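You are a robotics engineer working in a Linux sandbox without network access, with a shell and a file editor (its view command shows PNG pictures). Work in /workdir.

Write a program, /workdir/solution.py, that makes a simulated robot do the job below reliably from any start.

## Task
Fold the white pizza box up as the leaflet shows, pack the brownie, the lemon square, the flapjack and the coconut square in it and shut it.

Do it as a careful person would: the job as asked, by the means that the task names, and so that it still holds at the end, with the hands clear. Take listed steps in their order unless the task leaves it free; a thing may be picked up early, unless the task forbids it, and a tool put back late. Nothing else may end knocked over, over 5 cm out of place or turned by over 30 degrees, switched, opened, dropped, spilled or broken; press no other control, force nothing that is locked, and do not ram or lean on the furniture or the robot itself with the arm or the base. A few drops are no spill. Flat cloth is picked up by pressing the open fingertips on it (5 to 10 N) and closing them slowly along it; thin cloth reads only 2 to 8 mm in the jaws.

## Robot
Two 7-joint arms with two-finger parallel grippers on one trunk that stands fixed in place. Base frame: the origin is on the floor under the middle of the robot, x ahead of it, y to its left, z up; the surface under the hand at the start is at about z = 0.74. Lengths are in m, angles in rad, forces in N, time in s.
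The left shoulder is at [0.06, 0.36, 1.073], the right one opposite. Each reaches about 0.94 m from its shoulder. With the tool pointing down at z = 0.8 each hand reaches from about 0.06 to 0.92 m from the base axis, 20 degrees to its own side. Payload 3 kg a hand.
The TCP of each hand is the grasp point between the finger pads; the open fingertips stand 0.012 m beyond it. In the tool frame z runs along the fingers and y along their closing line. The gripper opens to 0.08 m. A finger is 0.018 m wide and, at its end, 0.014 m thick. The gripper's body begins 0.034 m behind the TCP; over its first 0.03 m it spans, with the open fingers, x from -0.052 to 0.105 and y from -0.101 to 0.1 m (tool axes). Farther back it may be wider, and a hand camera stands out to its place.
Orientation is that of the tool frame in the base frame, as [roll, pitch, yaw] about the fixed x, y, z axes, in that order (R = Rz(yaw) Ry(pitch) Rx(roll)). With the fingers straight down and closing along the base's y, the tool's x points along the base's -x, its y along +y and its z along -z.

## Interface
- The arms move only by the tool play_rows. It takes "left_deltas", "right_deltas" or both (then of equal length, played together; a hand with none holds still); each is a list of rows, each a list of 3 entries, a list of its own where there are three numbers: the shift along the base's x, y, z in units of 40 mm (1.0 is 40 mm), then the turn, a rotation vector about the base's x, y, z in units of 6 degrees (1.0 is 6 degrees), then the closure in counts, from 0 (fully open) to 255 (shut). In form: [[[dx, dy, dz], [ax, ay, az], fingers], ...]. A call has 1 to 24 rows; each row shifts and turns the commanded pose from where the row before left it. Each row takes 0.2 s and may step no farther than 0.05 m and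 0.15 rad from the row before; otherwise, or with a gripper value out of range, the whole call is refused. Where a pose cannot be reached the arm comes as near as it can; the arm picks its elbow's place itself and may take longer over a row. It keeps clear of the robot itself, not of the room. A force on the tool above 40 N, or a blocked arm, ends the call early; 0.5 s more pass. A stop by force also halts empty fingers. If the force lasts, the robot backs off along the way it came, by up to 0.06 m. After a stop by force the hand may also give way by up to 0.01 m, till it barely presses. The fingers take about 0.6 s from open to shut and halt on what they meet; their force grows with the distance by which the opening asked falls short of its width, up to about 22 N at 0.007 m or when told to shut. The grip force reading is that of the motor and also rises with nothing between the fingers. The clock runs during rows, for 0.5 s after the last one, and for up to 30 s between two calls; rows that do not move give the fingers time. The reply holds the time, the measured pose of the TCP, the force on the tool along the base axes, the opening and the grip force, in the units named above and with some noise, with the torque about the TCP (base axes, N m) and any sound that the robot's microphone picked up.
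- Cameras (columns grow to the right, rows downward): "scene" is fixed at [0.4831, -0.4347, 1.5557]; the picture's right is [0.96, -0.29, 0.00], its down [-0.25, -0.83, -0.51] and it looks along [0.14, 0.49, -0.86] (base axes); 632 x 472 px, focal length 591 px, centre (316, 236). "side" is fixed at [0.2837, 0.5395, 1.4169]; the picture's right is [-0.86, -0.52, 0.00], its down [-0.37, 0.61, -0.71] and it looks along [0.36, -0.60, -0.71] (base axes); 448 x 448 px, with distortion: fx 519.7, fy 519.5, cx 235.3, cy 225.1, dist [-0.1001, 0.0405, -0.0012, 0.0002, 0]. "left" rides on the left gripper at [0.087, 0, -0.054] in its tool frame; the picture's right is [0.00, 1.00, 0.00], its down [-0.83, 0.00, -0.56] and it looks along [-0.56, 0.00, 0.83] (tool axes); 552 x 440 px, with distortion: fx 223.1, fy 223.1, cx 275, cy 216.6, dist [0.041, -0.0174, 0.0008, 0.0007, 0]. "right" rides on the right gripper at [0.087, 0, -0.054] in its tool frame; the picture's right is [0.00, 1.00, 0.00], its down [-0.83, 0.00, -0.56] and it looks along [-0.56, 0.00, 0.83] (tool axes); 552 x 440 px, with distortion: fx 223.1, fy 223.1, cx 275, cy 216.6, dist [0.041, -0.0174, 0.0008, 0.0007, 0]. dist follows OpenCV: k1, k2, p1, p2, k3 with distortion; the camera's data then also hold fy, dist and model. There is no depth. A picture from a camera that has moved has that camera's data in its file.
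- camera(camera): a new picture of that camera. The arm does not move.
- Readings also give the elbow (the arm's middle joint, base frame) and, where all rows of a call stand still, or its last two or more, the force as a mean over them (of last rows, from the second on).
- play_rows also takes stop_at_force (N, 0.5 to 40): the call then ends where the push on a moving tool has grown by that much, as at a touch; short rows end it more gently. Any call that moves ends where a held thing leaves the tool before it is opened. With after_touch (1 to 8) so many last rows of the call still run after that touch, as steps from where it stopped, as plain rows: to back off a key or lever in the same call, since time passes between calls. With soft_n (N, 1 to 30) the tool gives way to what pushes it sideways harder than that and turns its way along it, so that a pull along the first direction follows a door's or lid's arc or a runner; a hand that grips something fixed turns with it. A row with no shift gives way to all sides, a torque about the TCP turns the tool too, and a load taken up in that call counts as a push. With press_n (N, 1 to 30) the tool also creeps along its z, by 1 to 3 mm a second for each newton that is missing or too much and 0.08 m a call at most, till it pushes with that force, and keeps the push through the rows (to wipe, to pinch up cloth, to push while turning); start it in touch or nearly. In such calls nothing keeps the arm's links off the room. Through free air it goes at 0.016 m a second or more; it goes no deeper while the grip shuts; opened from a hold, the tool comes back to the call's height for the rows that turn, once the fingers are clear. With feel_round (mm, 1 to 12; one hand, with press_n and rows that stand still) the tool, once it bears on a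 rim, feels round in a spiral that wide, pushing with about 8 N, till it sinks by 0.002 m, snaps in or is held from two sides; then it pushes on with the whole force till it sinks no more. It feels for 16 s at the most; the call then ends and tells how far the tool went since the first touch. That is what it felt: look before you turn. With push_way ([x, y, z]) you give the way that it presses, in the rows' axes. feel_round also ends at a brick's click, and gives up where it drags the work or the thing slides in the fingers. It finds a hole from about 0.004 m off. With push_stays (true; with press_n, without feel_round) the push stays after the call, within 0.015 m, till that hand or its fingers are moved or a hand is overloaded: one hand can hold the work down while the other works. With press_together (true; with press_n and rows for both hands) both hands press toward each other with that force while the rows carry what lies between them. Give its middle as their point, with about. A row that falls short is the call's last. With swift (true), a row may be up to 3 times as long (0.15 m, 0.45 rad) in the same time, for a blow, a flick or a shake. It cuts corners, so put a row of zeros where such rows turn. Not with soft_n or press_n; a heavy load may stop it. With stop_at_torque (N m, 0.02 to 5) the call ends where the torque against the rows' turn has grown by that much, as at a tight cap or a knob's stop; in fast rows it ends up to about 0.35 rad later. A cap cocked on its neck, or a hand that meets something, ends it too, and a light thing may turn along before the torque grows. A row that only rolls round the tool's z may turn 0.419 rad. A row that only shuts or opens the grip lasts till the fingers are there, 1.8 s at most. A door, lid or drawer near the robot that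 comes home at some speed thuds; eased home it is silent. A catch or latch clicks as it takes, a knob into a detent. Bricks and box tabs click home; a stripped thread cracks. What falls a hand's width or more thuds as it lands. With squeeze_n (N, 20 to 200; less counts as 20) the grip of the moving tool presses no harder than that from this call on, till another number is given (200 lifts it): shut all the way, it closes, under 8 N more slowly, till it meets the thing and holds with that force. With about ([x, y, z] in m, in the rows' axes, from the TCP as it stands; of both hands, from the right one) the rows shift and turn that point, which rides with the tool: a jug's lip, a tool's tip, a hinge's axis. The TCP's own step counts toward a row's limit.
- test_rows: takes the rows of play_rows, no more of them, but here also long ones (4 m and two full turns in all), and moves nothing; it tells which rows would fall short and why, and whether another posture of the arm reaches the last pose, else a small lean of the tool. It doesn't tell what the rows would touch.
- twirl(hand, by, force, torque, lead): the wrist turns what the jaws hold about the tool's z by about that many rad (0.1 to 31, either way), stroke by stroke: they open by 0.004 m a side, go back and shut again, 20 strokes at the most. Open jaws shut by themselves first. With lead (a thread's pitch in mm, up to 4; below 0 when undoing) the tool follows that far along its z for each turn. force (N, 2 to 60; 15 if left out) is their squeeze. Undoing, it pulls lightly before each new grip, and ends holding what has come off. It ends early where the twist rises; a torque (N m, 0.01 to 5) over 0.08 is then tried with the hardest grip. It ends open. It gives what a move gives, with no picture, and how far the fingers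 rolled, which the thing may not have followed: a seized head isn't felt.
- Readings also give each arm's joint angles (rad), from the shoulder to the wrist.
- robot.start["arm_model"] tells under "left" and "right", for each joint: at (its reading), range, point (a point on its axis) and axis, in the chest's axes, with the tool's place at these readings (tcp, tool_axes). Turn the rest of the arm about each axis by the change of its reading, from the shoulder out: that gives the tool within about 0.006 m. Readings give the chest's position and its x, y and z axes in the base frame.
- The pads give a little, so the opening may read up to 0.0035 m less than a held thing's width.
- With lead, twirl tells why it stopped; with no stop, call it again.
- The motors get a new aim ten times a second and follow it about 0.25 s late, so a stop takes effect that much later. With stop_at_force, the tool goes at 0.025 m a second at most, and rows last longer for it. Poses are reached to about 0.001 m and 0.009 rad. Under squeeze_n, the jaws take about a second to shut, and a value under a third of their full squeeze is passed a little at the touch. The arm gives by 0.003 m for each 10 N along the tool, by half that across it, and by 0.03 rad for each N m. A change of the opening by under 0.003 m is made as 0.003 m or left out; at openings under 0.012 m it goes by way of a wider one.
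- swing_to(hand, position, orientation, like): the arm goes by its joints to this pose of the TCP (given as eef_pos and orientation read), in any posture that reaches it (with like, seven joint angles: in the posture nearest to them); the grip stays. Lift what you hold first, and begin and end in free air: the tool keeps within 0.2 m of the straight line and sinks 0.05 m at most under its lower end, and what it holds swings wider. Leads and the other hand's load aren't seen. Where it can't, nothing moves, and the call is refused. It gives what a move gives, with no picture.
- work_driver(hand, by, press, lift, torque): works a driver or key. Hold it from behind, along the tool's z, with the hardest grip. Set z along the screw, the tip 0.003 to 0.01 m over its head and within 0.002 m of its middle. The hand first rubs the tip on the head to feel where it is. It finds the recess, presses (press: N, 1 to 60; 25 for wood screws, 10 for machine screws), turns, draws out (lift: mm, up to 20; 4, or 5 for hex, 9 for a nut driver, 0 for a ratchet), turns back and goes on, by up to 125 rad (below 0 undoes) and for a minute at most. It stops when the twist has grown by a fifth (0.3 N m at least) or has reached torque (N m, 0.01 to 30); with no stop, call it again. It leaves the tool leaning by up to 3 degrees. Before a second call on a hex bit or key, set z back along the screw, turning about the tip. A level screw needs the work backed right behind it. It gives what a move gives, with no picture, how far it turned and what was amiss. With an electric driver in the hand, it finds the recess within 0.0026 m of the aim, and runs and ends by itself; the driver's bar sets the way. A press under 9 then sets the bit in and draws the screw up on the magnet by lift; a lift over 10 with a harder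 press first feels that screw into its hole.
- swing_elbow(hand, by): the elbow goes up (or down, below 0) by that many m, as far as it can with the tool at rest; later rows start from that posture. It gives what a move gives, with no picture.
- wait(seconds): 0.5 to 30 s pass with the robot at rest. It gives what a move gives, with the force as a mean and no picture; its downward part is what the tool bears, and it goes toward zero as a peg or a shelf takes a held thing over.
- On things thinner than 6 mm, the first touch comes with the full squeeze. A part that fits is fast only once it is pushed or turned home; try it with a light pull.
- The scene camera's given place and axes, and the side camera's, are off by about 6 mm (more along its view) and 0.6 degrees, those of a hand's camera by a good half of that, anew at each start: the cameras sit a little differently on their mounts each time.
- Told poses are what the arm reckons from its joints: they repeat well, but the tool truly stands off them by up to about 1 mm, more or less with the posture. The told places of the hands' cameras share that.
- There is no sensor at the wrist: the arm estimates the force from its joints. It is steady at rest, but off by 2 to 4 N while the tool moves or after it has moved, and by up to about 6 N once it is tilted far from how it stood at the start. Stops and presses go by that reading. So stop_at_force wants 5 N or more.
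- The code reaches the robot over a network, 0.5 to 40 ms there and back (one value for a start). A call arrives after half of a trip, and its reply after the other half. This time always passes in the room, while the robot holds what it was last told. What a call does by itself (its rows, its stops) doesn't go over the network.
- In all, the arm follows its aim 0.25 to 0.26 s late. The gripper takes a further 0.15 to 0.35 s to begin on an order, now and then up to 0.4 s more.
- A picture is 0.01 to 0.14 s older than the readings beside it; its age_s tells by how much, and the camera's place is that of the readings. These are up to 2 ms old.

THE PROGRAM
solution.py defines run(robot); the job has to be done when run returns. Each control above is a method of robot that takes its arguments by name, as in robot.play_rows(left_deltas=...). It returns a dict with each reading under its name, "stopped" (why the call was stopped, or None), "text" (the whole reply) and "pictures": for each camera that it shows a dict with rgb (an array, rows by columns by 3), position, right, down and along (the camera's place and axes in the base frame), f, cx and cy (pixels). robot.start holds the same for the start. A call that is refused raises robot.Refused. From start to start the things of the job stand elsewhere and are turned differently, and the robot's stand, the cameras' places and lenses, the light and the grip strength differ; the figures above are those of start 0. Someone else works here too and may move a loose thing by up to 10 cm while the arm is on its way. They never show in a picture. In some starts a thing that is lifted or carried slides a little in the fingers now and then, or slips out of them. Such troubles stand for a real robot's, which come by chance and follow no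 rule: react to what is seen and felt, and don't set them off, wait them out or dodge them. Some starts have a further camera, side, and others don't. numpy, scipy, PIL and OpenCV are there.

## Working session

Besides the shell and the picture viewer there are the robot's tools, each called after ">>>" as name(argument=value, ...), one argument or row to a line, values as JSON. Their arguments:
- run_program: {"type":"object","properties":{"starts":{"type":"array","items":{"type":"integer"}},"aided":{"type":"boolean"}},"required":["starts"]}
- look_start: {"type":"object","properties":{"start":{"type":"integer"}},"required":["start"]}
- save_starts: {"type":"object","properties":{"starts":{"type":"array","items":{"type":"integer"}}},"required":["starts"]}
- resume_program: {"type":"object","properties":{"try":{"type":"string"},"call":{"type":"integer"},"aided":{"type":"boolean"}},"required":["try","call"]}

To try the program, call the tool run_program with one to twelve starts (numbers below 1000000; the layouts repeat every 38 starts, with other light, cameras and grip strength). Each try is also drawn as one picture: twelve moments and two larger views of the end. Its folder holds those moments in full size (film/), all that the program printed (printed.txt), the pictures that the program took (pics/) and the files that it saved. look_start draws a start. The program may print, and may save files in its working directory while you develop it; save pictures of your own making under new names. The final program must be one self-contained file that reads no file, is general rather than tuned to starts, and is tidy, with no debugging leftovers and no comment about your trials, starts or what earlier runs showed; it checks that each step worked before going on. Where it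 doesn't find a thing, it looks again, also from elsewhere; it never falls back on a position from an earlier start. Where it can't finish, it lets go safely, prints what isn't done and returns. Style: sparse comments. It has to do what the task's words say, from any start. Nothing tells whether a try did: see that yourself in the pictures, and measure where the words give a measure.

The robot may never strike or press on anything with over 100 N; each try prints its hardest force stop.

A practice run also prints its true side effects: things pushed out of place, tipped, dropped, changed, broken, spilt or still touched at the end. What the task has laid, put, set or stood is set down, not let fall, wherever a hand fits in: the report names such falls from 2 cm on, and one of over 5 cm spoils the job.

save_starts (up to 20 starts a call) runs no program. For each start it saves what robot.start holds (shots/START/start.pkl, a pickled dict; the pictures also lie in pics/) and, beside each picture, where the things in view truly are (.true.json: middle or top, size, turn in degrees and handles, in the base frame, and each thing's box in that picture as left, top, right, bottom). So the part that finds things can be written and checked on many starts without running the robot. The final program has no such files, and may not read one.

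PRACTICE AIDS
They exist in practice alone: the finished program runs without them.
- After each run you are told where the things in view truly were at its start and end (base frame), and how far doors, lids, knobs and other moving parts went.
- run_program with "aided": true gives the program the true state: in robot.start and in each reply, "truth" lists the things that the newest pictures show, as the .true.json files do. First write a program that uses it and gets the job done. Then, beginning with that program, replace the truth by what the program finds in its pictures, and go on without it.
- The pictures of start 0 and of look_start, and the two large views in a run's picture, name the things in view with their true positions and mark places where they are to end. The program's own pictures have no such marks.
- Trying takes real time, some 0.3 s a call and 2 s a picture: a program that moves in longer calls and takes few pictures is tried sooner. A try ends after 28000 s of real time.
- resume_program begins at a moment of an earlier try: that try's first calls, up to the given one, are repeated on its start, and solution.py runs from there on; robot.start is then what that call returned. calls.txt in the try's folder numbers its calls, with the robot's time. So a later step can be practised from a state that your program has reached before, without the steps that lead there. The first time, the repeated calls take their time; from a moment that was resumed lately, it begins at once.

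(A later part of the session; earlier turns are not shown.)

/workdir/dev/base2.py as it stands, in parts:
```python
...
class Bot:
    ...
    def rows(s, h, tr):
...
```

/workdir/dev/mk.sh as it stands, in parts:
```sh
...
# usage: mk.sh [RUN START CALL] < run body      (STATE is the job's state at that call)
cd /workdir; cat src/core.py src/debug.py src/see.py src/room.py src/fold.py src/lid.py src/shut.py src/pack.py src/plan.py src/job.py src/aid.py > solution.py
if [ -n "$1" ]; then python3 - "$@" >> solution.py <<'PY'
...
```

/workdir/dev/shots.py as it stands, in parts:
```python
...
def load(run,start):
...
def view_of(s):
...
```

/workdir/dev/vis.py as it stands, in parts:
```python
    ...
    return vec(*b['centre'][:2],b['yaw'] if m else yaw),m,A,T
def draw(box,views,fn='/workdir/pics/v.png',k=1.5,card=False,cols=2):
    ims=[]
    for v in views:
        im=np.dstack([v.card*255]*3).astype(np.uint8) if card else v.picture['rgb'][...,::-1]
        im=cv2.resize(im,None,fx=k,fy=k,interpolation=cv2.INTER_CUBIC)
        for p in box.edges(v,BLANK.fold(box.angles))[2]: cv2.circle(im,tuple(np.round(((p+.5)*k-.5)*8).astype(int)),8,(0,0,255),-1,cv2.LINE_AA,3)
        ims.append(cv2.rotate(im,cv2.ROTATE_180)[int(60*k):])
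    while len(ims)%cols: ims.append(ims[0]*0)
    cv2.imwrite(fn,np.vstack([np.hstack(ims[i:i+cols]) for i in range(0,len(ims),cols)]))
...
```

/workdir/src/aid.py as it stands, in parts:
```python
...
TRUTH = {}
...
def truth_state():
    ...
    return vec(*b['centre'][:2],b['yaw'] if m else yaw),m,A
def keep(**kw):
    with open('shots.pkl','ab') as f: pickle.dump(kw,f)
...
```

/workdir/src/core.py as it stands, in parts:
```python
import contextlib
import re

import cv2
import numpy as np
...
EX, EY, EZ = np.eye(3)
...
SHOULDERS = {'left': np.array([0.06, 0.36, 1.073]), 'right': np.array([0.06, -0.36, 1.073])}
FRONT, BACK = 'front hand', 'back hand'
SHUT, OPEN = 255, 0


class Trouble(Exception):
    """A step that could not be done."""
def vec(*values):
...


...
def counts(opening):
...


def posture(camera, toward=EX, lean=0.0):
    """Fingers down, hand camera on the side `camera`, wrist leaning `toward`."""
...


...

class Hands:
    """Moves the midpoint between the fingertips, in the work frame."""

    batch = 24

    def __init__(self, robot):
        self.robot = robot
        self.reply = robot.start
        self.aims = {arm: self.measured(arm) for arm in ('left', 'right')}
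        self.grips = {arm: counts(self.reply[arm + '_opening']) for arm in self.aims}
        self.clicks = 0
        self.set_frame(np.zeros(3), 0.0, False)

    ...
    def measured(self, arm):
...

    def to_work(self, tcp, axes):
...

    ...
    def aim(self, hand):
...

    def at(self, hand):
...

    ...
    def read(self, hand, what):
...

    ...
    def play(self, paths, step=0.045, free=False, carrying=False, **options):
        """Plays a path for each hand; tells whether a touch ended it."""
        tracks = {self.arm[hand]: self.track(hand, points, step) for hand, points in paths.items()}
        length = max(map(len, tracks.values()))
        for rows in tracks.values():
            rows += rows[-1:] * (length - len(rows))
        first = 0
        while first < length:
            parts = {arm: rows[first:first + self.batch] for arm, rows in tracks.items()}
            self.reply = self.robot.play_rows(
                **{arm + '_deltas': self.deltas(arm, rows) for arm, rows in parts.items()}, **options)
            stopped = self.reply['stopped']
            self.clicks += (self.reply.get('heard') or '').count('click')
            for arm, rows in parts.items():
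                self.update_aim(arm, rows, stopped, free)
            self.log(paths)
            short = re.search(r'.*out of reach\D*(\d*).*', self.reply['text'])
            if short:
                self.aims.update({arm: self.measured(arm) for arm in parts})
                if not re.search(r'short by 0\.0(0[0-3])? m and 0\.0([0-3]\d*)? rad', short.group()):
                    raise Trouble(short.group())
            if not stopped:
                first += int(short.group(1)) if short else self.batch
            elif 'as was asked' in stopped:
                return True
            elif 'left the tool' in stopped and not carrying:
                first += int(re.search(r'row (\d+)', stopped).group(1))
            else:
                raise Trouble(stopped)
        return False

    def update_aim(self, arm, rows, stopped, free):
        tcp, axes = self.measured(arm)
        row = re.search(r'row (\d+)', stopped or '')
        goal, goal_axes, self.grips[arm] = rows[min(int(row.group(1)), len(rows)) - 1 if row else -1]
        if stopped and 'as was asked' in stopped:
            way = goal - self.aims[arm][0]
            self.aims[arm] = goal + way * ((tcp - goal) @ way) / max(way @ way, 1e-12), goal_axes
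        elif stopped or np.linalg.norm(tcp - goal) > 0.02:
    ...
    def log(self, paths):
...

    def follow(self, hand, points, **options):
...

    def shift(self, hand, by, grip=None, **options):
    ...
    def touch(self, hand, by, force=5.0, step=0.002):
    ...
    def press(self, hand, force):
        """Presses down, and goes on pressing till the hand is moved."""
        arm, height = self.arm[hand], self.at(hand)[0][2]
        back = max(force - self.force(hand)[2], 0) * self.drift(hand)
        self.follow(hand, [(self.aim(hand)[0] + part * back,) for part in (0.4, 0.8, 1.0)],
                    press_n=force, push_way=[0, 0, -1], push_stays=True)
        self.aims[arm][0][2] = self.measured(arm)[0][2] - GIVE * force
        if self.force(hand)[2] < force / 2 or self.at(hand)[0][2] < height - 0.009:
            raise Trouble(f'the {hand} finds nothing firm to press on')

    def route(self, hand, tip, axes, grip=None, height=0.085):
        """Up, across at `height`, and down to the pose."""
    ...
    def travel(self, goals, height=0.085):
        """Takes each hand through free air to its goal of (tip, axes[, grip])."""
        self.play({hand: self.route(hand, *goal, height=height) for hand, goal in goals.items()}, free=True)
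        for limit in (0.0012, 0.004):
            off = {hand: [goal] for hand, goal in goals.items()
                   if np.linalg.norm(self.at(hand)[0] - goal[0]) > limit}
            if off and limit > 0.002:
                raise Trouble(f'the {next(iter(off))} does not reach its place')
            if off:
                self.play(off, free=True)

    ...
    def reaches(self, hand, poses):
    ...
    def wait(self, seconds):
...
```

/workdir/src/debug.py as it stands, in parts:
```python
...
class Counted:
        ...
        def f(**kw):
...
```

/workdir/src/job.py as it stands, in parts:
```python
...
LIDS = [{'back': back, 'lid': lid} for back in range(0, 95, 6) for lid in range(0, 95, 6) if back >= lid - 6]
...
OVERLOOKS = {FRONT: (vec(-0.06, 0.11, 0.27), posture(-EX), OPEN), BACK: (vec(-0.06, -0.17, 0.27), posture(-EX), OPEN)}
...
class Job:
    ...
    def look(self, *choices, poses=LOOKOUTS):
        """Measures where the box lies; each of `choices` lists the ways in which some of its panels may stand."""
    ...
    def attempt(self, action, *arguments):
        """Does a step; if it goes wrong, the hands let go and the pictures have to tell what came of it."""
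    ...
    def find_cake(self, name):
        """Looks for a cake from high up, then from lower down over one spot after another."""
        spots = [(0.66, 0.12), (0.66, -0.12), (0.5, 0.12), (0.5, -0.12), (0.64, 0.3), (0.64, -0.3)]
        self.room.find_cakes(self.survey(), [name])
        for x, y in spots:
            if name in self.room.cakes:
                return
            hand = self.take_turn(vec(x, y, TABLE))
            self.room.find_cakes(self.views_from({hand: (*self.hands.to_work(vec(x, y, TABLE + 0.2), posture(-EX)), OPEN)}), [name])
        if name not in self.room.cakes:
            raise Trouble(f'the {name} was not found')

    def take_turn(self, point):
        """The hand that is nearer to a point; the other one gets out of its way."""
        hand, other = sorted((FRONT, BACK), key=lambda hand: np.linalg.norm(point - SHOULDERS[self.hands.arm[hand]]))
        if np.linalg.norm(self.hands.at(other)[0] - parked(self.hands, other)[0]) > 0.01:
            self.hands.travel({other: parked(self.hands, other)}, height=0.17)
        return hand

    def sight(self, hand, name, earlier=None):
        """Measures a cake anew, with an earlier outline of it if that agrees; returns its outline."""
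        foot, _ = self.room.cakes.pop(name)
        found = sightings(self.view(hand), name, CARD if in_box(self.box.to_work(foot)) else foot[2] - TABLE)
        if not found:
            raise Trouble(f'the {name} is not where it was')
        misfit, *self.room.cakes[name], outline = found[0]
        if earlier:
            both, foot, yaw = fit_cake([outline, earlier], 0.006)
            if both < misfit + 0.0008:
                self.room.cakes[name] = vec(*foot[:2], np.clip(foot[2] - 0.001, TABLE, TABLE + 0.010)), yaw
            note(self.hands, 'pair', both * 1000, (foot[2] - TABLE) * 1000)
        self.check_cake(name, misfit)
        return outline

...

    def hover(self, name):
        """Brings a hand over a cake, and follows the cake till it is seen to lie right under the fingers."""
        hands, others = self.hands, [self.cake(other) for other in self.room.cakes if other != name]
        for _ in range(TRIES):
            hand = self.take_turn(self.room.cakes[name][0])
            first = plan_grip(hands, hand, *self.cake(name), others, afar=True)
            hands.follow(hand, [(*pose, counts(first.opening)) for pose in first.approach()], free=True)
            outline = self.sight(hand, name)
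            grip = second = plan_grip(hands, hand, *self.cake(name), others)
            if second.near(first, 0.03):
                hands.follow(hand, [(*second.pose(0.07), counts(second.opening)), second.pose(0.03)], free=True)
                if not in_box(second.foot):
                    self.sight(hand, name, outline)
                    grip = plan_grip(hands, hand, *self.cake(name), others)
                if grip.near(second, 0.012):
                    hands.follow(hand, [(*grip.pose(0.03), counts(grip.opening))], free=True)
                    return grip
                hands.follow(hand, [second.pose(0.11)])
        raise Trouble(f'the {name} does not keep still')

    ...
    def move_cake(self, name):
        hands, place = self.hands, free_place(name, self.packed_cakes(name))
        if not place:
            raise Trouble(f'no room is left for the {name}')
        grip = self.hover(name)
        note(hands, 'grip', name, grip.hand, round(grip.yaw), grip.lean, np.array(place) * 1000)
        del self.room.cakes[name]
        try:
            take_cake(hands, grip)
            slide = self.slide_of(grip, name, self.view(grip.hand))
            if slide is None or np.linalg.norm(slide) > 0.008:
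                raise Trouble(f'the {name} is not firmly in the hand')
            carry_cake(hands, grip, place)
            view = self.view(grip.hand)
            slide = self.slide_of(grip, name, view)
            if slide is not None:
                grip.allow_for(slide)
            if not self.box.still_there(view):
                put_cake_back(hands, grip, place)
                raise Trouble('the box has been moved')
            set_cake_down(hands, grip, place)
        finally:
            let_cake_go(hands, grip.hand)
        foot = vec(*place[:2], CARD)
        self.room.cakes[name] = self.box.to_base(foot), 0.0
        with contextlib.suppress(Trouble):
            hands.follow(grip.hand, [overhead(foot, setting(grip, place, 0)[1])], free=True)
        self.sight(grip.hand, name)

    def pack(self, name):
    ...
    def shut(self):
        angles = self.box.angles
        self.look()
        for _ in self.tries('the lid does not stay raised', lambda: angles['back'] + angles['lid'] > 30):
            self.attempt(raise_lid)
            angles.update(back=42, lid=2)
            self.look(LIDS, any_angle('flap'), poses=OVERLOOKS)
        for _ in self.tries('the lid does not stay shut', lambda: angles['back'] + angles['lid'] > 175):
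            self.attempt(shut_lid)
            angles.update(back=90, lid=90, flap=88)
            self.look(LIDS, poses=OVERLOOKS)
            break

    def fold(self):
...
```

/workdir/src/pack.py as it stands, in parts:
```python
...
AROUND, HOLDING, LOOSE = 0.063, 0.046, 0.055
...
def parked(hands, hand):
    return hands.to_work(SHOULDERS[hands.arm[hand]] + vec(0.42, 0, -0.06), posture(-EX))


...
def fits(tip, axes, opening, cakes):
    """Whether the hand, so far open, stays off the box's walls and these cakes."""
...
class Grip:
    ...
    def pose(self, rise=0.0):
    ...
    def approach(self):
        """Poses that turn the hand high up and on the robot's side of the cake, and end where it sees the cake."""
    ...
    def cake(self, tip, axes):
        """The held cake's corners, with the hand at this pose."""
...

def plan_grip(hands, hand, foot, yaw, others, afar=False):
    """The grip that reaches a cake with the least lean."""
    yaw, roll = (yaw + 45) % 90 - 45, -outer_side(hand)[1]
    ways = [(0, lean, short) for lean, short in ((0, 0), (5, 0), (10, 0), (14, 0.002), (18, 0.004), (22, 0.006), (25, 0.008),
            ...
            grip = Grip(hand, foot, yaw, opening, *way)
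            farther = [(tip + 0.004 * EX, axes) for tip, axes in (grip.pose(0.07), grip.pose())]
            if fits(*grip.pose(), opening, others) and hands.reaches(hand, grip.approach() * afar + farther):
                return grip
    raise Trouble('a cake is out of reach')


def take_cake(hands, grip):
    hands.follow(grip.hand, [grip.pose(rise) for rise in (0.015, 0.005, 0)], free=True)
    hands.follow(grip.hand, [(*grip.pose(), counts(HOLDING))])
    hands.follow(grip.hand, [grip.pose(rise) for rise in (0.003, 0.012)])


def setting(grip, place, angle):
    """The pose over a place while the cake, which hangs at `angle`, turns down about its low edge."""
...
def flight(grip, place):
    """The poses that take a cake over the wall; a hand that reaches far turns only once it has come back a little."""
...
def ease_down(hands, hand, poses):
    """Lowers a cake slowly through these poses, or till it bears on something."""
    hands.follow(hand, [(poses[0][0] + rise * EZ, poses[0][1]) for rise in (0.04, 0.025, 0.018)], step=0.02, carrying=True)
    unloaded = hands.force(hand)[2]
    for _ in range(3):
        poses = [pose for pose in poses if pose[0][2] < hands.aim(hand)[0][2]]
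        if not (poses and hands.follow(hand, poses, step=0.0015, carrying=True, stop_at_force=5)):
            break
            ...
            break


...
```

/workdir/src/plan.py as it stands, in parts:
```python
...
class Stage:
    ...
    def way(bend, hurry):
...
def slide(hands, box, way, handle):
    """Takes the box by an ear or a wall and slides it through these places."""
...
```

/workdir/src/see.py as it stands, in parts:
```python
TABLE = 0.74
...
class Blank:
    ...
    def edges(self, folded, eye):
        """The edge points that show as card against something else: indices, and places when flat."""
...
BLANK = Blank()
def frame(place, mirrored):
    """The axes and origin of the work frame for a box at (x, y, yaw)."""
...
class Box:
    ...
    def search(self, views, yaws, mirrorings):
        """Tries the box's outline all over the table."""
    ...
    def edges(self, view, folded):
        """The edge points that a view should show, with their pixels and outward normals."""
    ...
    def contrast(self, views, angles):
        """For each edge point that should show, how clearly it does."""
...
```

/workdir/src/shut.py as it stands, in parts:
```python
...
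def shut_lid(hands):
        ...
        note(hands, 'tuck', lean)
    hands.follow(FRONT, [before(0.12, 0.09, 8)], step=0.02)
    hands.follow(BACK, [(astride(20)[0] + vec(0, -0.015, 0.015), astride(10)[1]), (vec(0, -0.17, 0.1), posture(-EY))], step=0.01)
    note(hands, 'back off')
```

```bash
cd /workdir
cat > dev/f.sh <<'EOF'
#!/bin/bash
# f.sh RUN START FIRST LAST [width] [exclude]
awk -v a=$3 -v b=$4 '{n=($1=="#")?$2:$1} n+0>=a && n+0<=b' /workdir/runs/$(printf %03d $1)_start$2/log.txt | sed -E 's/ +/ /g; s/\[ /[/g; s/ \]/]/g; s/bE[NF]=[0-9]+ ?//g; s/fE[NF]=[0-9]+ ?//g; s/side[NF]=[0-9]+ ?//g' | grep -vE "${6:-pair|views_from|take_turn}" | cut -c1-${5:-200}
EOF
chmod +x dev/f.sh; dev/f.sh 79 52 345 373 230; echo; dev/f.sh 79 63 196 206 200; echo; grep -h 'passed its limit' runs/079_start{55,42,52}/log.txt | sed -E 's/ +/ /g' | cut -c1-200
```

```text
345 518s raise_lid/attempt B[-76.3 -131.1 149.7] e[-0.8 -1.8 -1.1] F[1.5 -2.5 -1.9] o2.6 (f z31.9 F[0 0 9]) box[0 2 4] 179 t2 wingN=88 top=80 inner=99 front=90 lid=-9 flap=59 
# 345 raised box[0 2 4] 179 t2 wingN=88 top=80 inner=99 front=90 lid=-9 flap=59 
346 520s raise_lid/attempt B[-75.8 -202.7 105.5] e[-0.3 -0.8 -0.] F[0.8 1.1 -1.3] o30.0 (f z31.9 F[1 -2 7]) box[1 -2 1] -180 t0 wingN=89 top=80 inner=99 front=90 lid=-1 flap=59 
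347 520s raise_lid/attempt B[-75.4 -192.3 165.8] e[0.1 -0.4 0.3] F[2.4 1.5 -1.3] o30.0 (f z31.9 F[1 -2 5]) box[1 -1 1] -180 t0 top=80 inner=99 front=90 wingN=89 flap=59 lid=-1 
348 524s stand_lid/raise_lid B[-0.1 -339.2 25.2] e[-0. -0. -0.] F[1.9 -0.2 -1.2] o60.0 (f z31.9 F[1 -1 8]) box[1 -1 1] -180 t0 flap=59 top=80 inner=99 front=90 lid=-1 wingN=89 
349 524s stand_lid/raise_lid B[0.3 -336.9 26.4] e[-0. -0. -0.] F[0.9 1.5 -0.5] o60.0 (f z31.9 F[1 1 7]) box[1 -1 1] -180 t0 flap=59 top=80 inner=99 front=90 lid=-1 wingN=89 
350 528s stand_lid/raise_lid B[-0.1 -93.4 187.3] e[-0.1 -0.9 0.2] F[-0.9 -1.2 0.] o60.0 (f z31.8 F[1 -1 6]) box[1 -1 2] 180 t0 flap=59 lid=11 top=80 inner=99 front=90 wingN=89 wingF=92 
# 350 upright box[1 -1 2] 180 t0 flap=59 lid=11 top=80 inner=99 front=90 wingN=89 wingF=92 
351 531s stand_lid/raise_lid B[-0.3 -109.9 31.8] e[-0.3 -0.8 -0.4] F[-0.2 0.4 3.2] o60.0 (f z31.8 F[0 0 8]) box[1 0 1] 180 t0 back=87 top=80 inner=99 front=90 lid=8 wingN=89 
# 351 back wall box[1 0 1] 180 t0 back=87 top=80 inner=99 front=90 lid=8 wingN=89 
353 537s raise_lid/attempt B[-0.3 -310.3 119.] e[-0.3 -0.6 0.2] F[1. 0.4 0.1] o60.0 (f z31.7 F[1 1 6]) box[1 -1 1] 180 t0 flap=59 top=80 inner=99 front=90 wingN=89 
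354 538s raise_lid/attempt F[82.2 51.8 32.2] e[0. -0.2 0.2] F[-1.1 -0.6 -0.7] o39.6 (b z118.7 F[2 0 1]) box[1 0 1] 180 t0 flap=59 top=80 inner=99 front=90 wingN=89 
355 539s raise_lid/attempt F[81.5 51.5 92.3] e[-0.3 -0.2 0.2] F[1.4 -0.2 -0.9] o39.6 (b z118.4 F[1 0 1]) box[1 0 1] 180 t0 flap=59 top=80 inner=99 front=90 wingF=92 wingN=89 
# 355 half raised box[1 0 1] 180 t0 flap=59 top=80 inner=99 front=90 wingF=92 wingN=89 
# 358 LOOK ['back', 'flap'] 543s share 0.86 err [1.4 0.1 -0.3] {} [14, 19]
359 548s shut_lid/attempt F[0.1 90.4 56.7] e[0. -0. -0.2] F[-0.7 -1.6 2.7] o59.6 (b z269.7 F[1 3 -1]) box[-1 0 1] 180 t0 top=80 front=90 inner=99 flap=59 wingN=89 
360 549s shut_lid/attempt F[-0.1 90.4 47.5] e[-0.1 -0. 0.5] F[-0.5 -0.8 1.6] o59.6 (b z269.7 F[1 3 -2]) box[-1 0 1] 180 t0 top=80 front=90 inner=99 flap=59 wingN=89 
361 550s shut_lid/attempt F[0.2 89.6 47.3] e[0.2 1.2 2.3] F[-2.7 1.2 7.5] o59.5 (b z269.7 F[1 2 -2]) box[-1 -1 1] 180 t0 top=80 front=90 inner=99 flap=59 wingN=89 
362 551s press/shut_lid F[0.2 89.8 47.1] e[1.9 0.3 2.1] F[-0.1 -1.6 19.4] o59.5 (b z269.8 F[1 2 -2]) box[-1 -1 1] 180 t0 top=80 front=90 inner=99 flap=59 wingN=89 
363 554s stand_lid/shut_lid B[-0.1 -305.5 116.3] e[-0. -0.1 0.] F[1.8 0.8 2.2] o60.0 (f z46.9 F[-1 0 20]) box[-1 -1 1] 180 t0 top=80 front=90 inner=99 flap=59 wingF=92 
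364 557s stand_lid/shut_lid B[-0.2 -93.3 187.] e[-0.2 -0.8 -0.1] F[2. -2.3 -0.4] o60.0 (f z46.6 F[1 2 19]) box[-1 -1 1] 180 t0 top=80 front=90 inner=99 flap=59 lid=7 wingF=92 wingN=89 
# 364 upright box[-1 -1 1] 180 t0 top=80 front=90 inner=99 flap=59 lid=7 wingF=92 wingN=89 
365 560s stand_lid/shut_lid B[-0.3 -109.6 31.2] e[-0.3 -0.5 -1.] F[2.2 0.4 0.9] o60.0 (f z46.5 F[1 2 19]) box[-1 -1 1] 180 t0 top=80 back=88 front=90 inner=99 lid=7 wingF=92 
# 365 back wall box[-1 -1 1] 180 t0 top=80 back=88 front=90 inner=99 lid=7 wingF=92 
366 562s shut_lid/attempt B[0.5 -98.3 26.5] e[0.5 -2.8 2.5] F[2. -6.1 8.9] o60.0 (f z46.0 F[1 2 20]) box[-1 -1 1] 180 t0 back=91 top=80 front=90 inner=99 flap=59 lid=51 
# 366 half shut box[-1 -1 1] 180 t0 back=91 top=80 front=90 inner=99 flap=59 lid=51 
367 563s shut_lid/attempt F[-1.2 91.1 46.5] e[0. 0. 0.] F[-3.2 2.1 9.5] o59.6 (b z26.6 F[1 0 1]) stopped in row 1 (left hand): the force on the tool passed its limit at 40 N (the readings are from after the stop); the commanded po
# 367 TROUBLE shut_lid stopped in row 1 (left hand): the force on the tool passed its limit at 40 N (the readings are from after the stop); the commanded pose is now the measured one box[-2 0 1] 180 t0 back=91 top=80 front=90 inne
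368 565s withdraw/attempt B[0.7 -97.5 100.1] e[0.3 -0.1 0.1] F[-0.7 2.4 -1.7] o60.0 (f z46.7 F[-1 1 2]) box[-2 0 1] 180 t0 top=80 front=90 inner=100 lid=35 back=81 wingF=92 wingN=89 
369 567s withdraw/attempt F[-0.2 91. 99.6] e[-0.2 -0.1 -0.2] F[0. -0.2 0.2] o59.6 (b z99.8 F[0 2 -2]) box[-1 0 1] 180 t0 lid=35 top=80 front=90 inner=100 back=81 wingF=92 wingN=89 
# 373 LOOK ['back'] 572s share 0.78 err [1.7 0.6 -0.6] {'flap': '89/59'} [22, 24]
# 373 end box[-2 -1 1] 180 t0 lid=22 back=42 wingF=92 flap=59 front=90 top=80 inner=100 wingN=89 

196 339s hold_down/fold_rim F[0.3 -168.5 6.9] e[0.2 -0.3 0.6] F[1.8 -0.4 0.] o55.6 (b z9.5 F[1 0 -1]) box[0 0 2] -180 t0 wingF=17 wingN=95 flap=59 inner=91 
197 340s press/hold_down F[-0.2 -168.2 5.3] e[2.6 -3.1 -1.] F[3.4 -1.9 21.1] o55.6 (b z9.7 F[1 0 -1]) box[0 0 2] -180 t0 wingF=17 wingN=95 flap=59 inner=91 
198 344s fold_rim/attempt B[9.9 -267. 11.9] e[0.2 -0.1 1.6] F[3.8 0. 4.3] o74.5 (f z5.1 F[1 -1 26]) box[1 -1 2] 180 t0 flap=59 wingF=172 wingN=95 inner=91 
# 199 pressed box[1 -1 2] 180 t0 flap=59 wingF=172 wingN=95 inner=91 
200 349s fold_rim/attempt B[57. -268.2 88.] e[0.2 -0.3 -1.1] F[0.8 -1.1 -1.7] o74.0 (f z5.1 F[1 -1 26]) box[0 -1 2] 180 t0 wingN=95 wingF=95 flap=59 inner=91 
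201 350s fold_rim/attempt F[-0.5 -167.6 5.5] e[0. 0. 0.] F[1.7 0.5 -0.5] o55.6 (b z87.7 F[0 0 -1]) stopped in row 2 (left hand): the force on the tool passed its limit at 40 N (the readings are from a
# 201 TROUBLE fold_rim stopped in row 2 (left hand): the force on the tool passed its limit at 40 N (the readings are from after the stop); the commanded pose is now the measured one box[0 0 1] 180 t0
202 352s withdraw/attempt F[-0.5 -167.5 99.1] e[0. 0. -0.4] F[1.3 0.3 -0.4] o55.6 (b z87.7 F[0 0 -1]) box[0 0 2] 180 t0 wingF=95 flap=59 wingN=94 top=88 

101 178s move/latch F[ 0.7 83.7 6.8] e[0. 0. 0.] F[-1. -0.1 3.9] o12.3 (b z63.1 F[ 0 -1 0]) stopped in row 2 (left hand): the force on the tool passed its limit at 43 N (the readings are from after th
308 449s views_from/look F[-18.9 93.4 173.9] e[0. 0. 0.] F[-0.8 -0.2 0.5] o80.0 B[-15.7 -43.4 165.7] e[0. 0. 0.] F[-2.4 -0.7 1.4] o79.8 stopped in row 9 (left hand): the force on the tool passed its l
104 182s move/latch F[ 1.4 82.7 7.1] e[0. 0. 0.] F[-0.9 -1.5 2.7] o10.3 (b z62.9 F[0 1 0]) stopped in row 3 (left hand): the force on the tool passed its limit at 43 N (the readings are from after the
128 213s move/latch F[ 0.3 82.7 7.2] e[0. 0. 0.] F[-0.3 -0.9 4. ] o12.6 (b z63.0 F[-2 2 0]) stopped in row 2 (left hand): the force on the tool passed its limit at 43 N (the readings are from after th
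367 563s shut_lid/attempt F[-1.2 91.1 46.5] e[0. 0. 0.] F[-3.2 2.1 9.5] o59.6 (b z26.6 F[1 0 1]) stopped in row 1 (left hand): the force on the tool passed its limit at 40 N (the readings are from aft
# 367 TROUBLE shut_lid stopped in row 1 (left hand): the force on the tool passed its limit at 40 N (the readings are from after the stop); the commanded pose is now the measured one box[-2 0 1] 180 t
```

View /workdir/runs/079_start63/film.png

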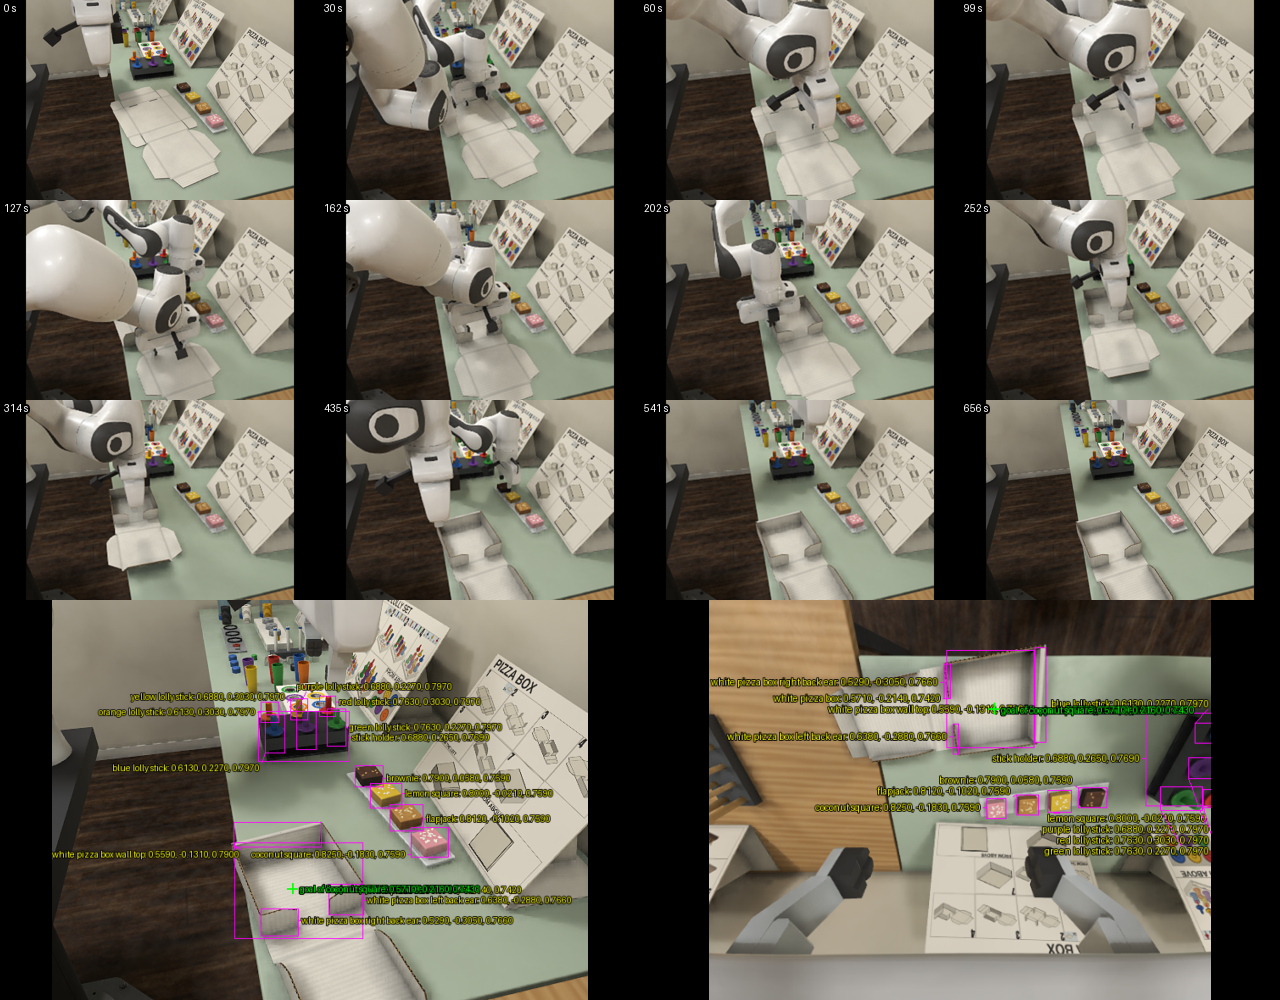

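```bash
cd /workdir; python3 - <<'EOF'
p='src/core.py'; s=open(p).read()
s=s.replace("        self.clicks = 0\n        self.set_frame","        self.clicks, self.pressing = 0, {}\n        self.set_frame")
s=s.replace('''        first = 0
        while first < length:''','''        first, leaving = 0, [self.pressing.pop(hand) for hand in paths if hand in self.pressing]
        while first < length:''')
s=s.replace('''            if not stopped:
                first += int(short.group(1)) if short else self.batch
            elif 'as was asked' in stopped:
                return True
            elif 'left the tool' in stopped and not carrying:
                first += int(re.search(r'row (\\d+)', stopped).group(1))
            else:
                raise Trouble(stopped)
        return False
''','''            if not stopped:
                first += int(short.group(1)) if short else self.batch
            elif 'as was asked' in stopped:
                return True
            elif 'left the tool' in stopped and not carrying:
                first += stop_row(stopped)
            else:
                pressing, self.pressing = self.pressing, {}
                self.aims = {arm: self.measured(arm) for arm in self.aims}
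                if not leaving or first + stop_row(stopped) > 4:
                    raise Trouble(stopped)
                # The jolt as a pressing hand comes off can stop both arms.
                for hand, force in pressing.items():
                    self.press(hand, force)
                return self.play(paths, step, free, carrying, **options)
        return False
''')
s=s.replace('''        row = re.search(r'row (\\d+)', stopped or '')
        goal, goal_axes, self.grips[arm] = rows[min(int(row.group(1)), len(rows)) - 1 if row else -1]
''','''        goal, goal_axes, self.grips[arm] = rows[:stop_row(stopped)][-1]
''')
s=s.replace('''class Hands:
    """Moves the midpoint between the fingertips, in the work frame."""

    batch = 24
''','''def stop_row(stopped):
    row = re.search(r'row (\\d+)', stopped or '')
    return max(int(row.group(1)), 1) if row else ROWS


class Hands:
    """Moves the midpoint between the fingertips, in the work frame."""
''')
s=s.replace("self.batch","ROWS").replace("SHUT, OPEN = 255, 0\n","SHUT, OPEN = 255, 0\nROWS = 24\n")
s=s.replace('''            raise Trouble(f'the {hand} finds nothing firm to press on')
''','''            raise Trouble(f'the {hand} finds nothing firm to press on')
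        self.pressing[hand] = force
''')
s=s.replace('''        self.play({hand: self.route(hand, *goal, height=height) for hand, goal in goals.items()}, free=True)
''','''        routes = {hand: self.route(hand, *goal, height=height) for hand, goal in goals.items()}
        for hand, other in itertools.permutations(goals, 2):
            # A hand that is where the other one is bound for leaves first.
            now, then = (np.linalg.norm((tip - goals[other][0])[:2]) for tip in (self.aim(hand)[0], goals[hand][0]))
            if len(routes) > 1 and now < min(then - 0.03, 0.2):
                self.follow(hand, routes.pop(hand), free=True)
        self.play(routes, free=True)
''')
s=s.replace("import contextlib\nimport re\n","import contextlib\nimport itertools\nimport re\n")
open(p,'w').write(s)

p='src/pack.py'; s=open(p).read()
s=s.replace("    return hands.to_work(SHOULDERS[hands.arm[hand]] + vec(0.42, 0, -0.06), posture(-EX))",
"    return hands.to_work(SHOULDERS[hands.arm[hand]] * vec(0, 1.4, 0) + vec(0.42, 0, TABLE + 0.3), posture(-EX))")
s=s.replace('''def plan_grip(hands, hand, foot, yaw, others, afar=False):
    """The grip that reaches a cake with the least lean."""''','''def plan_grip(hands, hand, foot, yaw, others, place=None):
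    """The grip that reaches a cake with the least lean; given a place, the whole way there is tested."""''')
s=s.replace('''            farther = [(tip + 0.004 * EX, axes) for tip, axes in (grip.pose(0.07), grip.pose())]
            if fits(*grip.pose(), opening, others) and hands.reaches(hand, grip.approach() * afar + farther):
''','''            poses = [(tip + 0.004 * EX, axes) for tip, axes in (grip.pose(0.07), grip.pose())]
            if place:
                poses = grip.approach() + poses + flight(grip, place)[::2]
            if fits(*grip.pose(), opening, others) and hands.reaches(hand, poses):
''')
s=s.replace('''    hands.follow(grip.hand, [(*grip.pose(), counts(HOLDING))])
    hands.follow(grip.hand, [grip.pose(rise) for rise in (0.003, 0.012)])
''','''    hands.follow(grip.hand, [(*grip.pose(), counts(HOLDING))])
    let_jaws_settle(hands, grip.hand, 3)
    hands.follow(grip.hand, [grip.pose(rise) for rise in (0.003, 0.012)])
    let_jaws_settle(hands, grip.hand, 2)
''')
s=s.replace('''def take_cake(hands, grip):''','''def let_jaws_settle(hands, hand, count):
    """Waits for so many like readings: on a soft thing the jaws may hunt for their opening at first."""
    openings = [hands.read(hand, 'opening')]
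    while len(openings) < count or (np.ptp(openings[-count:]) > 0.0008 and len(openings) < 10):
        hands.wait(0.5)
        openings.append(hands.read(hand, 'opening'))


def take_cake(hands, grip):''')
s=s.replace("step=0.02, carrying=True)\n    unloaded","step=0.02)\n    unloaded").replace("step=0.0015, carrying=True, stop_at_force=5)","step=0.0015, stop_at_force=5)")
open(p,'w').write(s)

p='src/shut.py'; s=open(p).read()
s+='''

def pat_lid(hands):
    """Presses a lid that has gone most of the way in down to level."""
    hands.travel({FRONT: (vec(0, 0.055, 0.145), posture(EY), counts(0.07))}, height=0.145)
    hands.touch(FRONT, -0.093 * EZ, force=10)
    hands.shift(FRONT, 0.06 * EZ, free=True)
'''
open(p,'w').write(s)

p='src/job.py'; s=open(p).read()
i=s.index("    def take_turn("); k=s.index("    def sight(")
s=s[:i]+'''    def turns_at(self, point):
        """Each hand in turn, the nearer to a point first, once the other one is out of its way."""
        order = sorted((FRONT, BACK), key=lambda hand: np.linalg.norm(point - SHOULDERS[self.hands.arm[hand]]))
        for hand, other in (order, order[::-1]):
            if np.linalg.norm(self.hands.at(other)[0] - parked(self.hands, other)[0]) > 0.01:
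                self.hands.travel({other: parked(self.hands, other)}, height=0.17)
            yield hand

    def choose_grip(self, name, others, place):
        for hand in self.turns_at(self.room.cakes[name][0]):
            with contextlib.suppress(Trouble):
                return plan_grip(self.hands, hand, *self.cake(name), others, place)
        raise Trouble(f'the {name} is out of reach')

'''+s[k:]
s=s.replace("            hand = self.take_turn(vec(x, y, TABLE))\n","            hand = next(self.turns_at(vec(x, y, TABLE)))\n")
s=s.replace('''    def hover(self, name):''','''    def hover(self, name, place):''')
s=s.replace('''            hand = self.take_turn(self.room.cakes[name][0])
            first = plan_grip(hands, hand, *self.cake(name), others, afar=True)
''','''            first = self.choose_grip(name, others, place)
            hand = first.hand
''')
s=s.replace("grip = self.hover(name)","grip = self.hover(name, place)")
s=s.replace("if slide is None or np.linalg.norm(slide) > 0.008:","if slide is None or abs(slide[0]) > 0.007 or slide[1] > 0.0045:")
s=s.replace('''            self.attempt(shut_lid)
            angles.update(back=90, lid=90, flap=88)
            self.look(LIDS, poses=OVERLOOKS)
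            break
''','''            self.attempt(pat_lid if angles['back'] + angles['lid'] > 150 else shut_lid)
            angles.update(back=90, lid=90, flap=88)
            self.look(LIDS, poses=OVERLOOKS)
''')
open(p,'w').write(s)
EOF
sed -i "s/pair|views_from|take_turn/pair|views_from|turns_at/" dev/f.sh
for d in runs/079_*; do grep "LOOK \['back'\]" $d/log.txt | cut -c1-120; done; python3 - <<'EOF'
import pickle,glob
for d in sorted(glob.glob('/workdir/runs/079_*')):
    f=open(d+'/shots.pkl','rb'); last=None
    try:
        while 1:
            x=pickle.load(f)
            if x['kind']=='state': last=x
    except EOFError: pass
    a=last['box']['angles']; print(d[-2:], {k:round(a[k],1) for k in ('back','lid','flap','near wing','far wing')})
EOF
```

```text
# 434 LOOK ['back'] 635s share 0.69 err [-2.3  0.6 -0.4] {'near back ear': '83/92'} [19, 19]
# 464 LOOK ['back'] 570s share 0.68 err [-2.7  1.1 -0.1] {'near back ear': '84/89', 'inner': '100/91', 'top': '80/88'} [
# 348 LOOK ['back'] 550s share 0.73 err [-3.7  0.6  0.3] {'near back ear': '84/93'} [16, 19]
# 427 LOOK ['back'] 600s share 0.69 err [-1.   2.1 -0.2] {'top': '80/87', 'inner': '100/92'} [14, 16]
# 359 LOOK ['back'] 575s share 0.69 err [-1.2  1.6  0.5] {'far back ear': '85/90', 'near back ear': '82/92'} [13, 20]
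# 383 LOOK ['back'] 545s share 0.77 err [-2.4  0.9 -0.4] {'inner': '100/91', 'top': '80/88', 'near back ear': '85/91'} [
# 373 LOOK ['back'] 573s share 0.75 err [-4.4 -1.5 -1. ] {'near back ear': '85/91'} [13, 26]
# 364 LOOK ['back'] 539s share 0.72 err [-1.6  1.4 -0.2] {'near back ear': '87/93'} [16, 19]
# 373 LOOK ['back'] 572s share 0.78 err [ 1.7  0.6 -0.6] {'flap': '89/59'} [22, 24]
# 395 LOOK ['back'] 582s share 0.71 err [-0.6  2.6 -0.2] {'near back ear': '86/92'} [17, 15]
# 371 LOOK ['back'] 556s share 0.73 err [-1.  -0.9 -0.8] {'near back ear': '84/90'} [15, 26]
39 {'back': np.float64(87.6), 'lid': np.float64(88.0), 'flap': np.float64(89.1), 'near wing': np.float64(90.0), 'far wing': np.float64(91.5)}
40 {'back': np.float64(87.9), 'lid': np.float64(87.8), 'flap': np.float64(89.0), 'near wing': np.float64(89.5), 'far wing': np.float64(92.4)}
41 {'back': np.float64(88.1), 'lid': np.float64(87.6), 'flap': np.float64(89.1), 'near wing': np.float64(89.4), 'far wing': np.float64(92.4)}
42 {'back': np.float64(87.3), 'lid': np.float64(88.3), 'flap': np.float64(89.0), 'near wing': np.float64(89.6), 'far wing': np.float64(91.4)}
47 {'back': np.float64(88.7), 'lid': np.float64(87.4), 'flap': np.float64(89.2), 'near wing': np.float64(90.5), 'far wing': np.float64(91.6)}
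48 {'back': np.float64(87.4), 'lid': np.float64(87.7), 'flap': np.float64(89.0), 'near wing': np.float64(89.6), 'far wing': np.float64(90.1)}
49 {'back': np.float64(85.8), 'lid': np.float64(88.5), 'flap': np.float64(89.1), 'near wing': np.float64(88.3), 'far wing': np.float64(90.0)}
50 {'back': np.float64(88.0), 'lid': np.float64(87.6), 'flap': np.float64(89.1), 'near wing': np.float64(90.0), 'far wing': np.float64(94.2)}
52 {'back': np.float64(43.3), 'lid': np.float64(19.8), 'flap': np.float64(89.1), 'near wing': np.float64(89.2), 'far wing': np.float64(88.1)}
55 {'back': np.float64(87.5), 'lid': np.float64(88.2), 'flap': np.float64(89.1), 'near wing': np.float64(89.8), 'far wing': np.float64(92.9)}
63 {'back': 0.0, 'lid': 0.0, 'flap': np.float64(58.7), 'near wing': np.float64(95.1), 'far wing': np.float64(94.1)}
66 {'back': np.float64(85.8), 'lid': np.float64(89.1), 'flap': np.float64(89.1), 'near wing': np.float64(89.9), 'far wing': np.float64(88.9)}
```

```bash
cd /workdir; cat dev/shots.py; cat > /tmp/ov.py <<'EOF'
import sys
exec(open('/workdir/dev/shots.py').read())
shots, states = load(79, 49)
out=[]
for s in shots[-2:]:
    box, view = view_of(s)
    TRUTH.clear(); TRUTH.update(s['truth']); tp,m,A = truth_state()
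    box.place = tp; box.angles.update(A); box.angles.update({'far wing':92})
    img = cv2.resize(view.picture['rgb'], None, fx=4, fy=4, interpolation=cv2.INTER_CUBIC)
    picked, flat, pixels, across = box.edges(view, BLANK.fold(box.angles))
    c = box.contrast([view], box.angles)
    for p,cc in zip(pixels,c): cv2.circle(img, tuple(np.round(p*4+1.5).astype(int)), 3, (0,200,0) if cc>0.4 else (255,0,0), -1)
    m = np.round(pixels.mean(0)*4).astype(int)
    out.append(img[max(m[1]-330,0):,max(m[0]-380,0):][:660,:760])
h=min(o.shape[0] for o in out)
cv2.imwrite('/workdir/pics/v.png', np.hstack([o[:h] for o in out])[...,::-1])
EOF
python3 /tmp/ov.py
```

```text
exec(open('/workdir/dev/vis.py').read().replace("'core see room fold lid shut plan'","'core see room fold lid shut pack plan'"))
import copy,os
LOG=sys.stdout
def load(run,start):
    d='/workdir/runs/%03d_start%s/'%(run,start); f=open(d+'shots.pkl','rb'); out=[]
    try:
        while 1: out.append(pickle.load(f))
    except EOFError: pass
    files=sorted(glob.glob(d+'pics/*.png')); shots=[s for s in out if s['kind']=='shot']
    files=[x for x in files if not os.path.basename(x).startswith('000_')]
    assert len(files)==len(shots),(len(files),len(shots))
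    for s,x in zip(shots,files): s['file']=x
    return shots,[s for s in out if s['kind']=='state']
def view_of(s):
    box=Box(); vars(box).update(copy.deepcopy(s['box']))
    pic=dict(s['pic'],rgb=cv2.imread(s['file'])[...,::-1].copy())
    v=View(pic,s['cam'],box.mounts[s['cam']],s['opening'])
    if s['cam'] in box.whites: v.set_white(box.whites[s['cam']])
    return box,v
def plan_rgb(v):
    return np.dstack([np.nan_to_num(plan_view(v,v.picture['rgb'][...,c].astype(float))) for c in (2,1,0)]).astype(np.uint8)
def chart_pic(room,box,V,stage,goal):
    ims=[plan_rgb(v) for v in V]
    im=np.where((GRID[...,1]>0)[...,None],*(ims if V[0].arm=='left' else ims[::-1])); im=np.where(im.sum(2,keepdims=True)==0,np.maximum(*ims),im).copy()
    k=4; im=cv2.resize(im,None,fx=k,fy=k,interpolation=cv2.INTER_CUBIC)
    for fld,col in ((room.to_any,(0,255,255)),(room.to_tall,(0,0,255)),(-room.to_edge,(255,0,0))):
        m=cv2.resize((fld<0).astype(np.uint8),None,fx=k,fy=k,interpolation=cv2.INTER_NEAREST)
        cv2.drawContours(im,cv2.findContours(m,cv2.RETR_LIST,cv2.CHAIN_APPROX_NONE)[0],-1,col,1)
    for pts,col in ((stage.high,(255,0,255)),(stage.low,(0,0,0)),(box.outline(),(0,160,0)),(stage.spots,(255,0,0))):
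        for p in box.to_base(pts,goal): c=((p[:2]-GRID[0,0])/STEP+.5)*k; cv2.circle(im,(int(c[1]),int(c[0])),2,col,-1)
    return im[::-1,::-1][200:900,400:1600]Traceback (most recent call last):
  File "/tmp/ov.py", line 7, in <module>
    TRUTH.clear(); TRUTH.update(s['truth']); tp,m,A = truth_state()
    ^^^^^
NameError: name 'TRUTH' is not defined
```

View /workdir/pics/v.png

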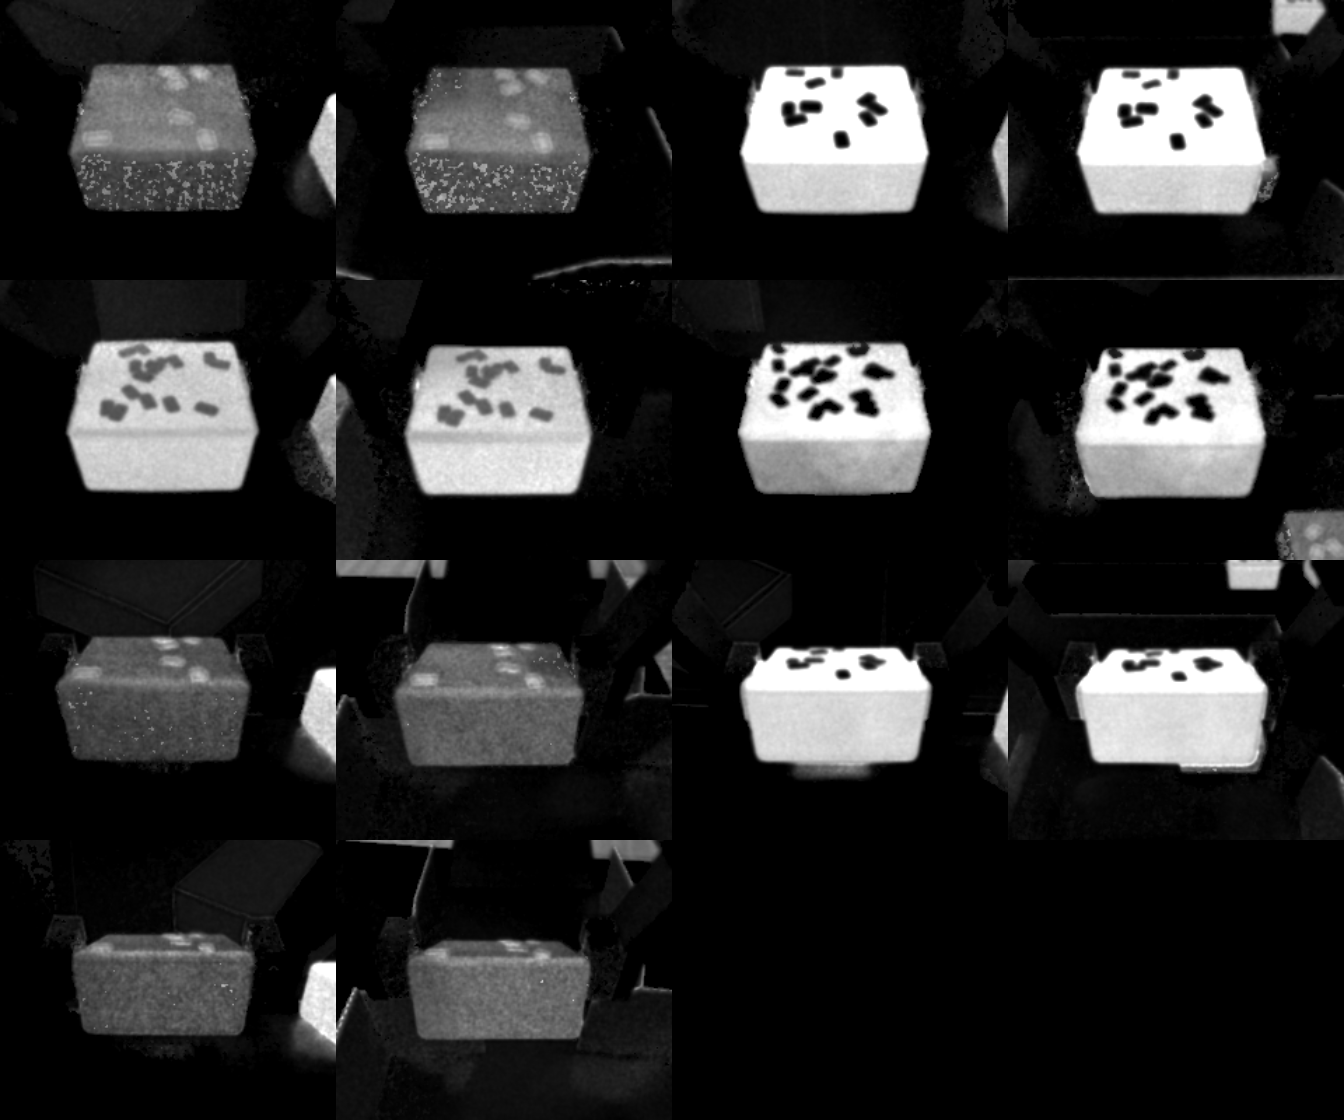

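```bash
cd /workdir; cat >> dev/shots.py <<'EOF'
_a=open('/workdir/src/aid.py').read()
exec(_a[_a.index('NAMES='):_a.index('def keep')])
EOF
python3 /tmp/ov.py && echo ok
```

```text
ok
```

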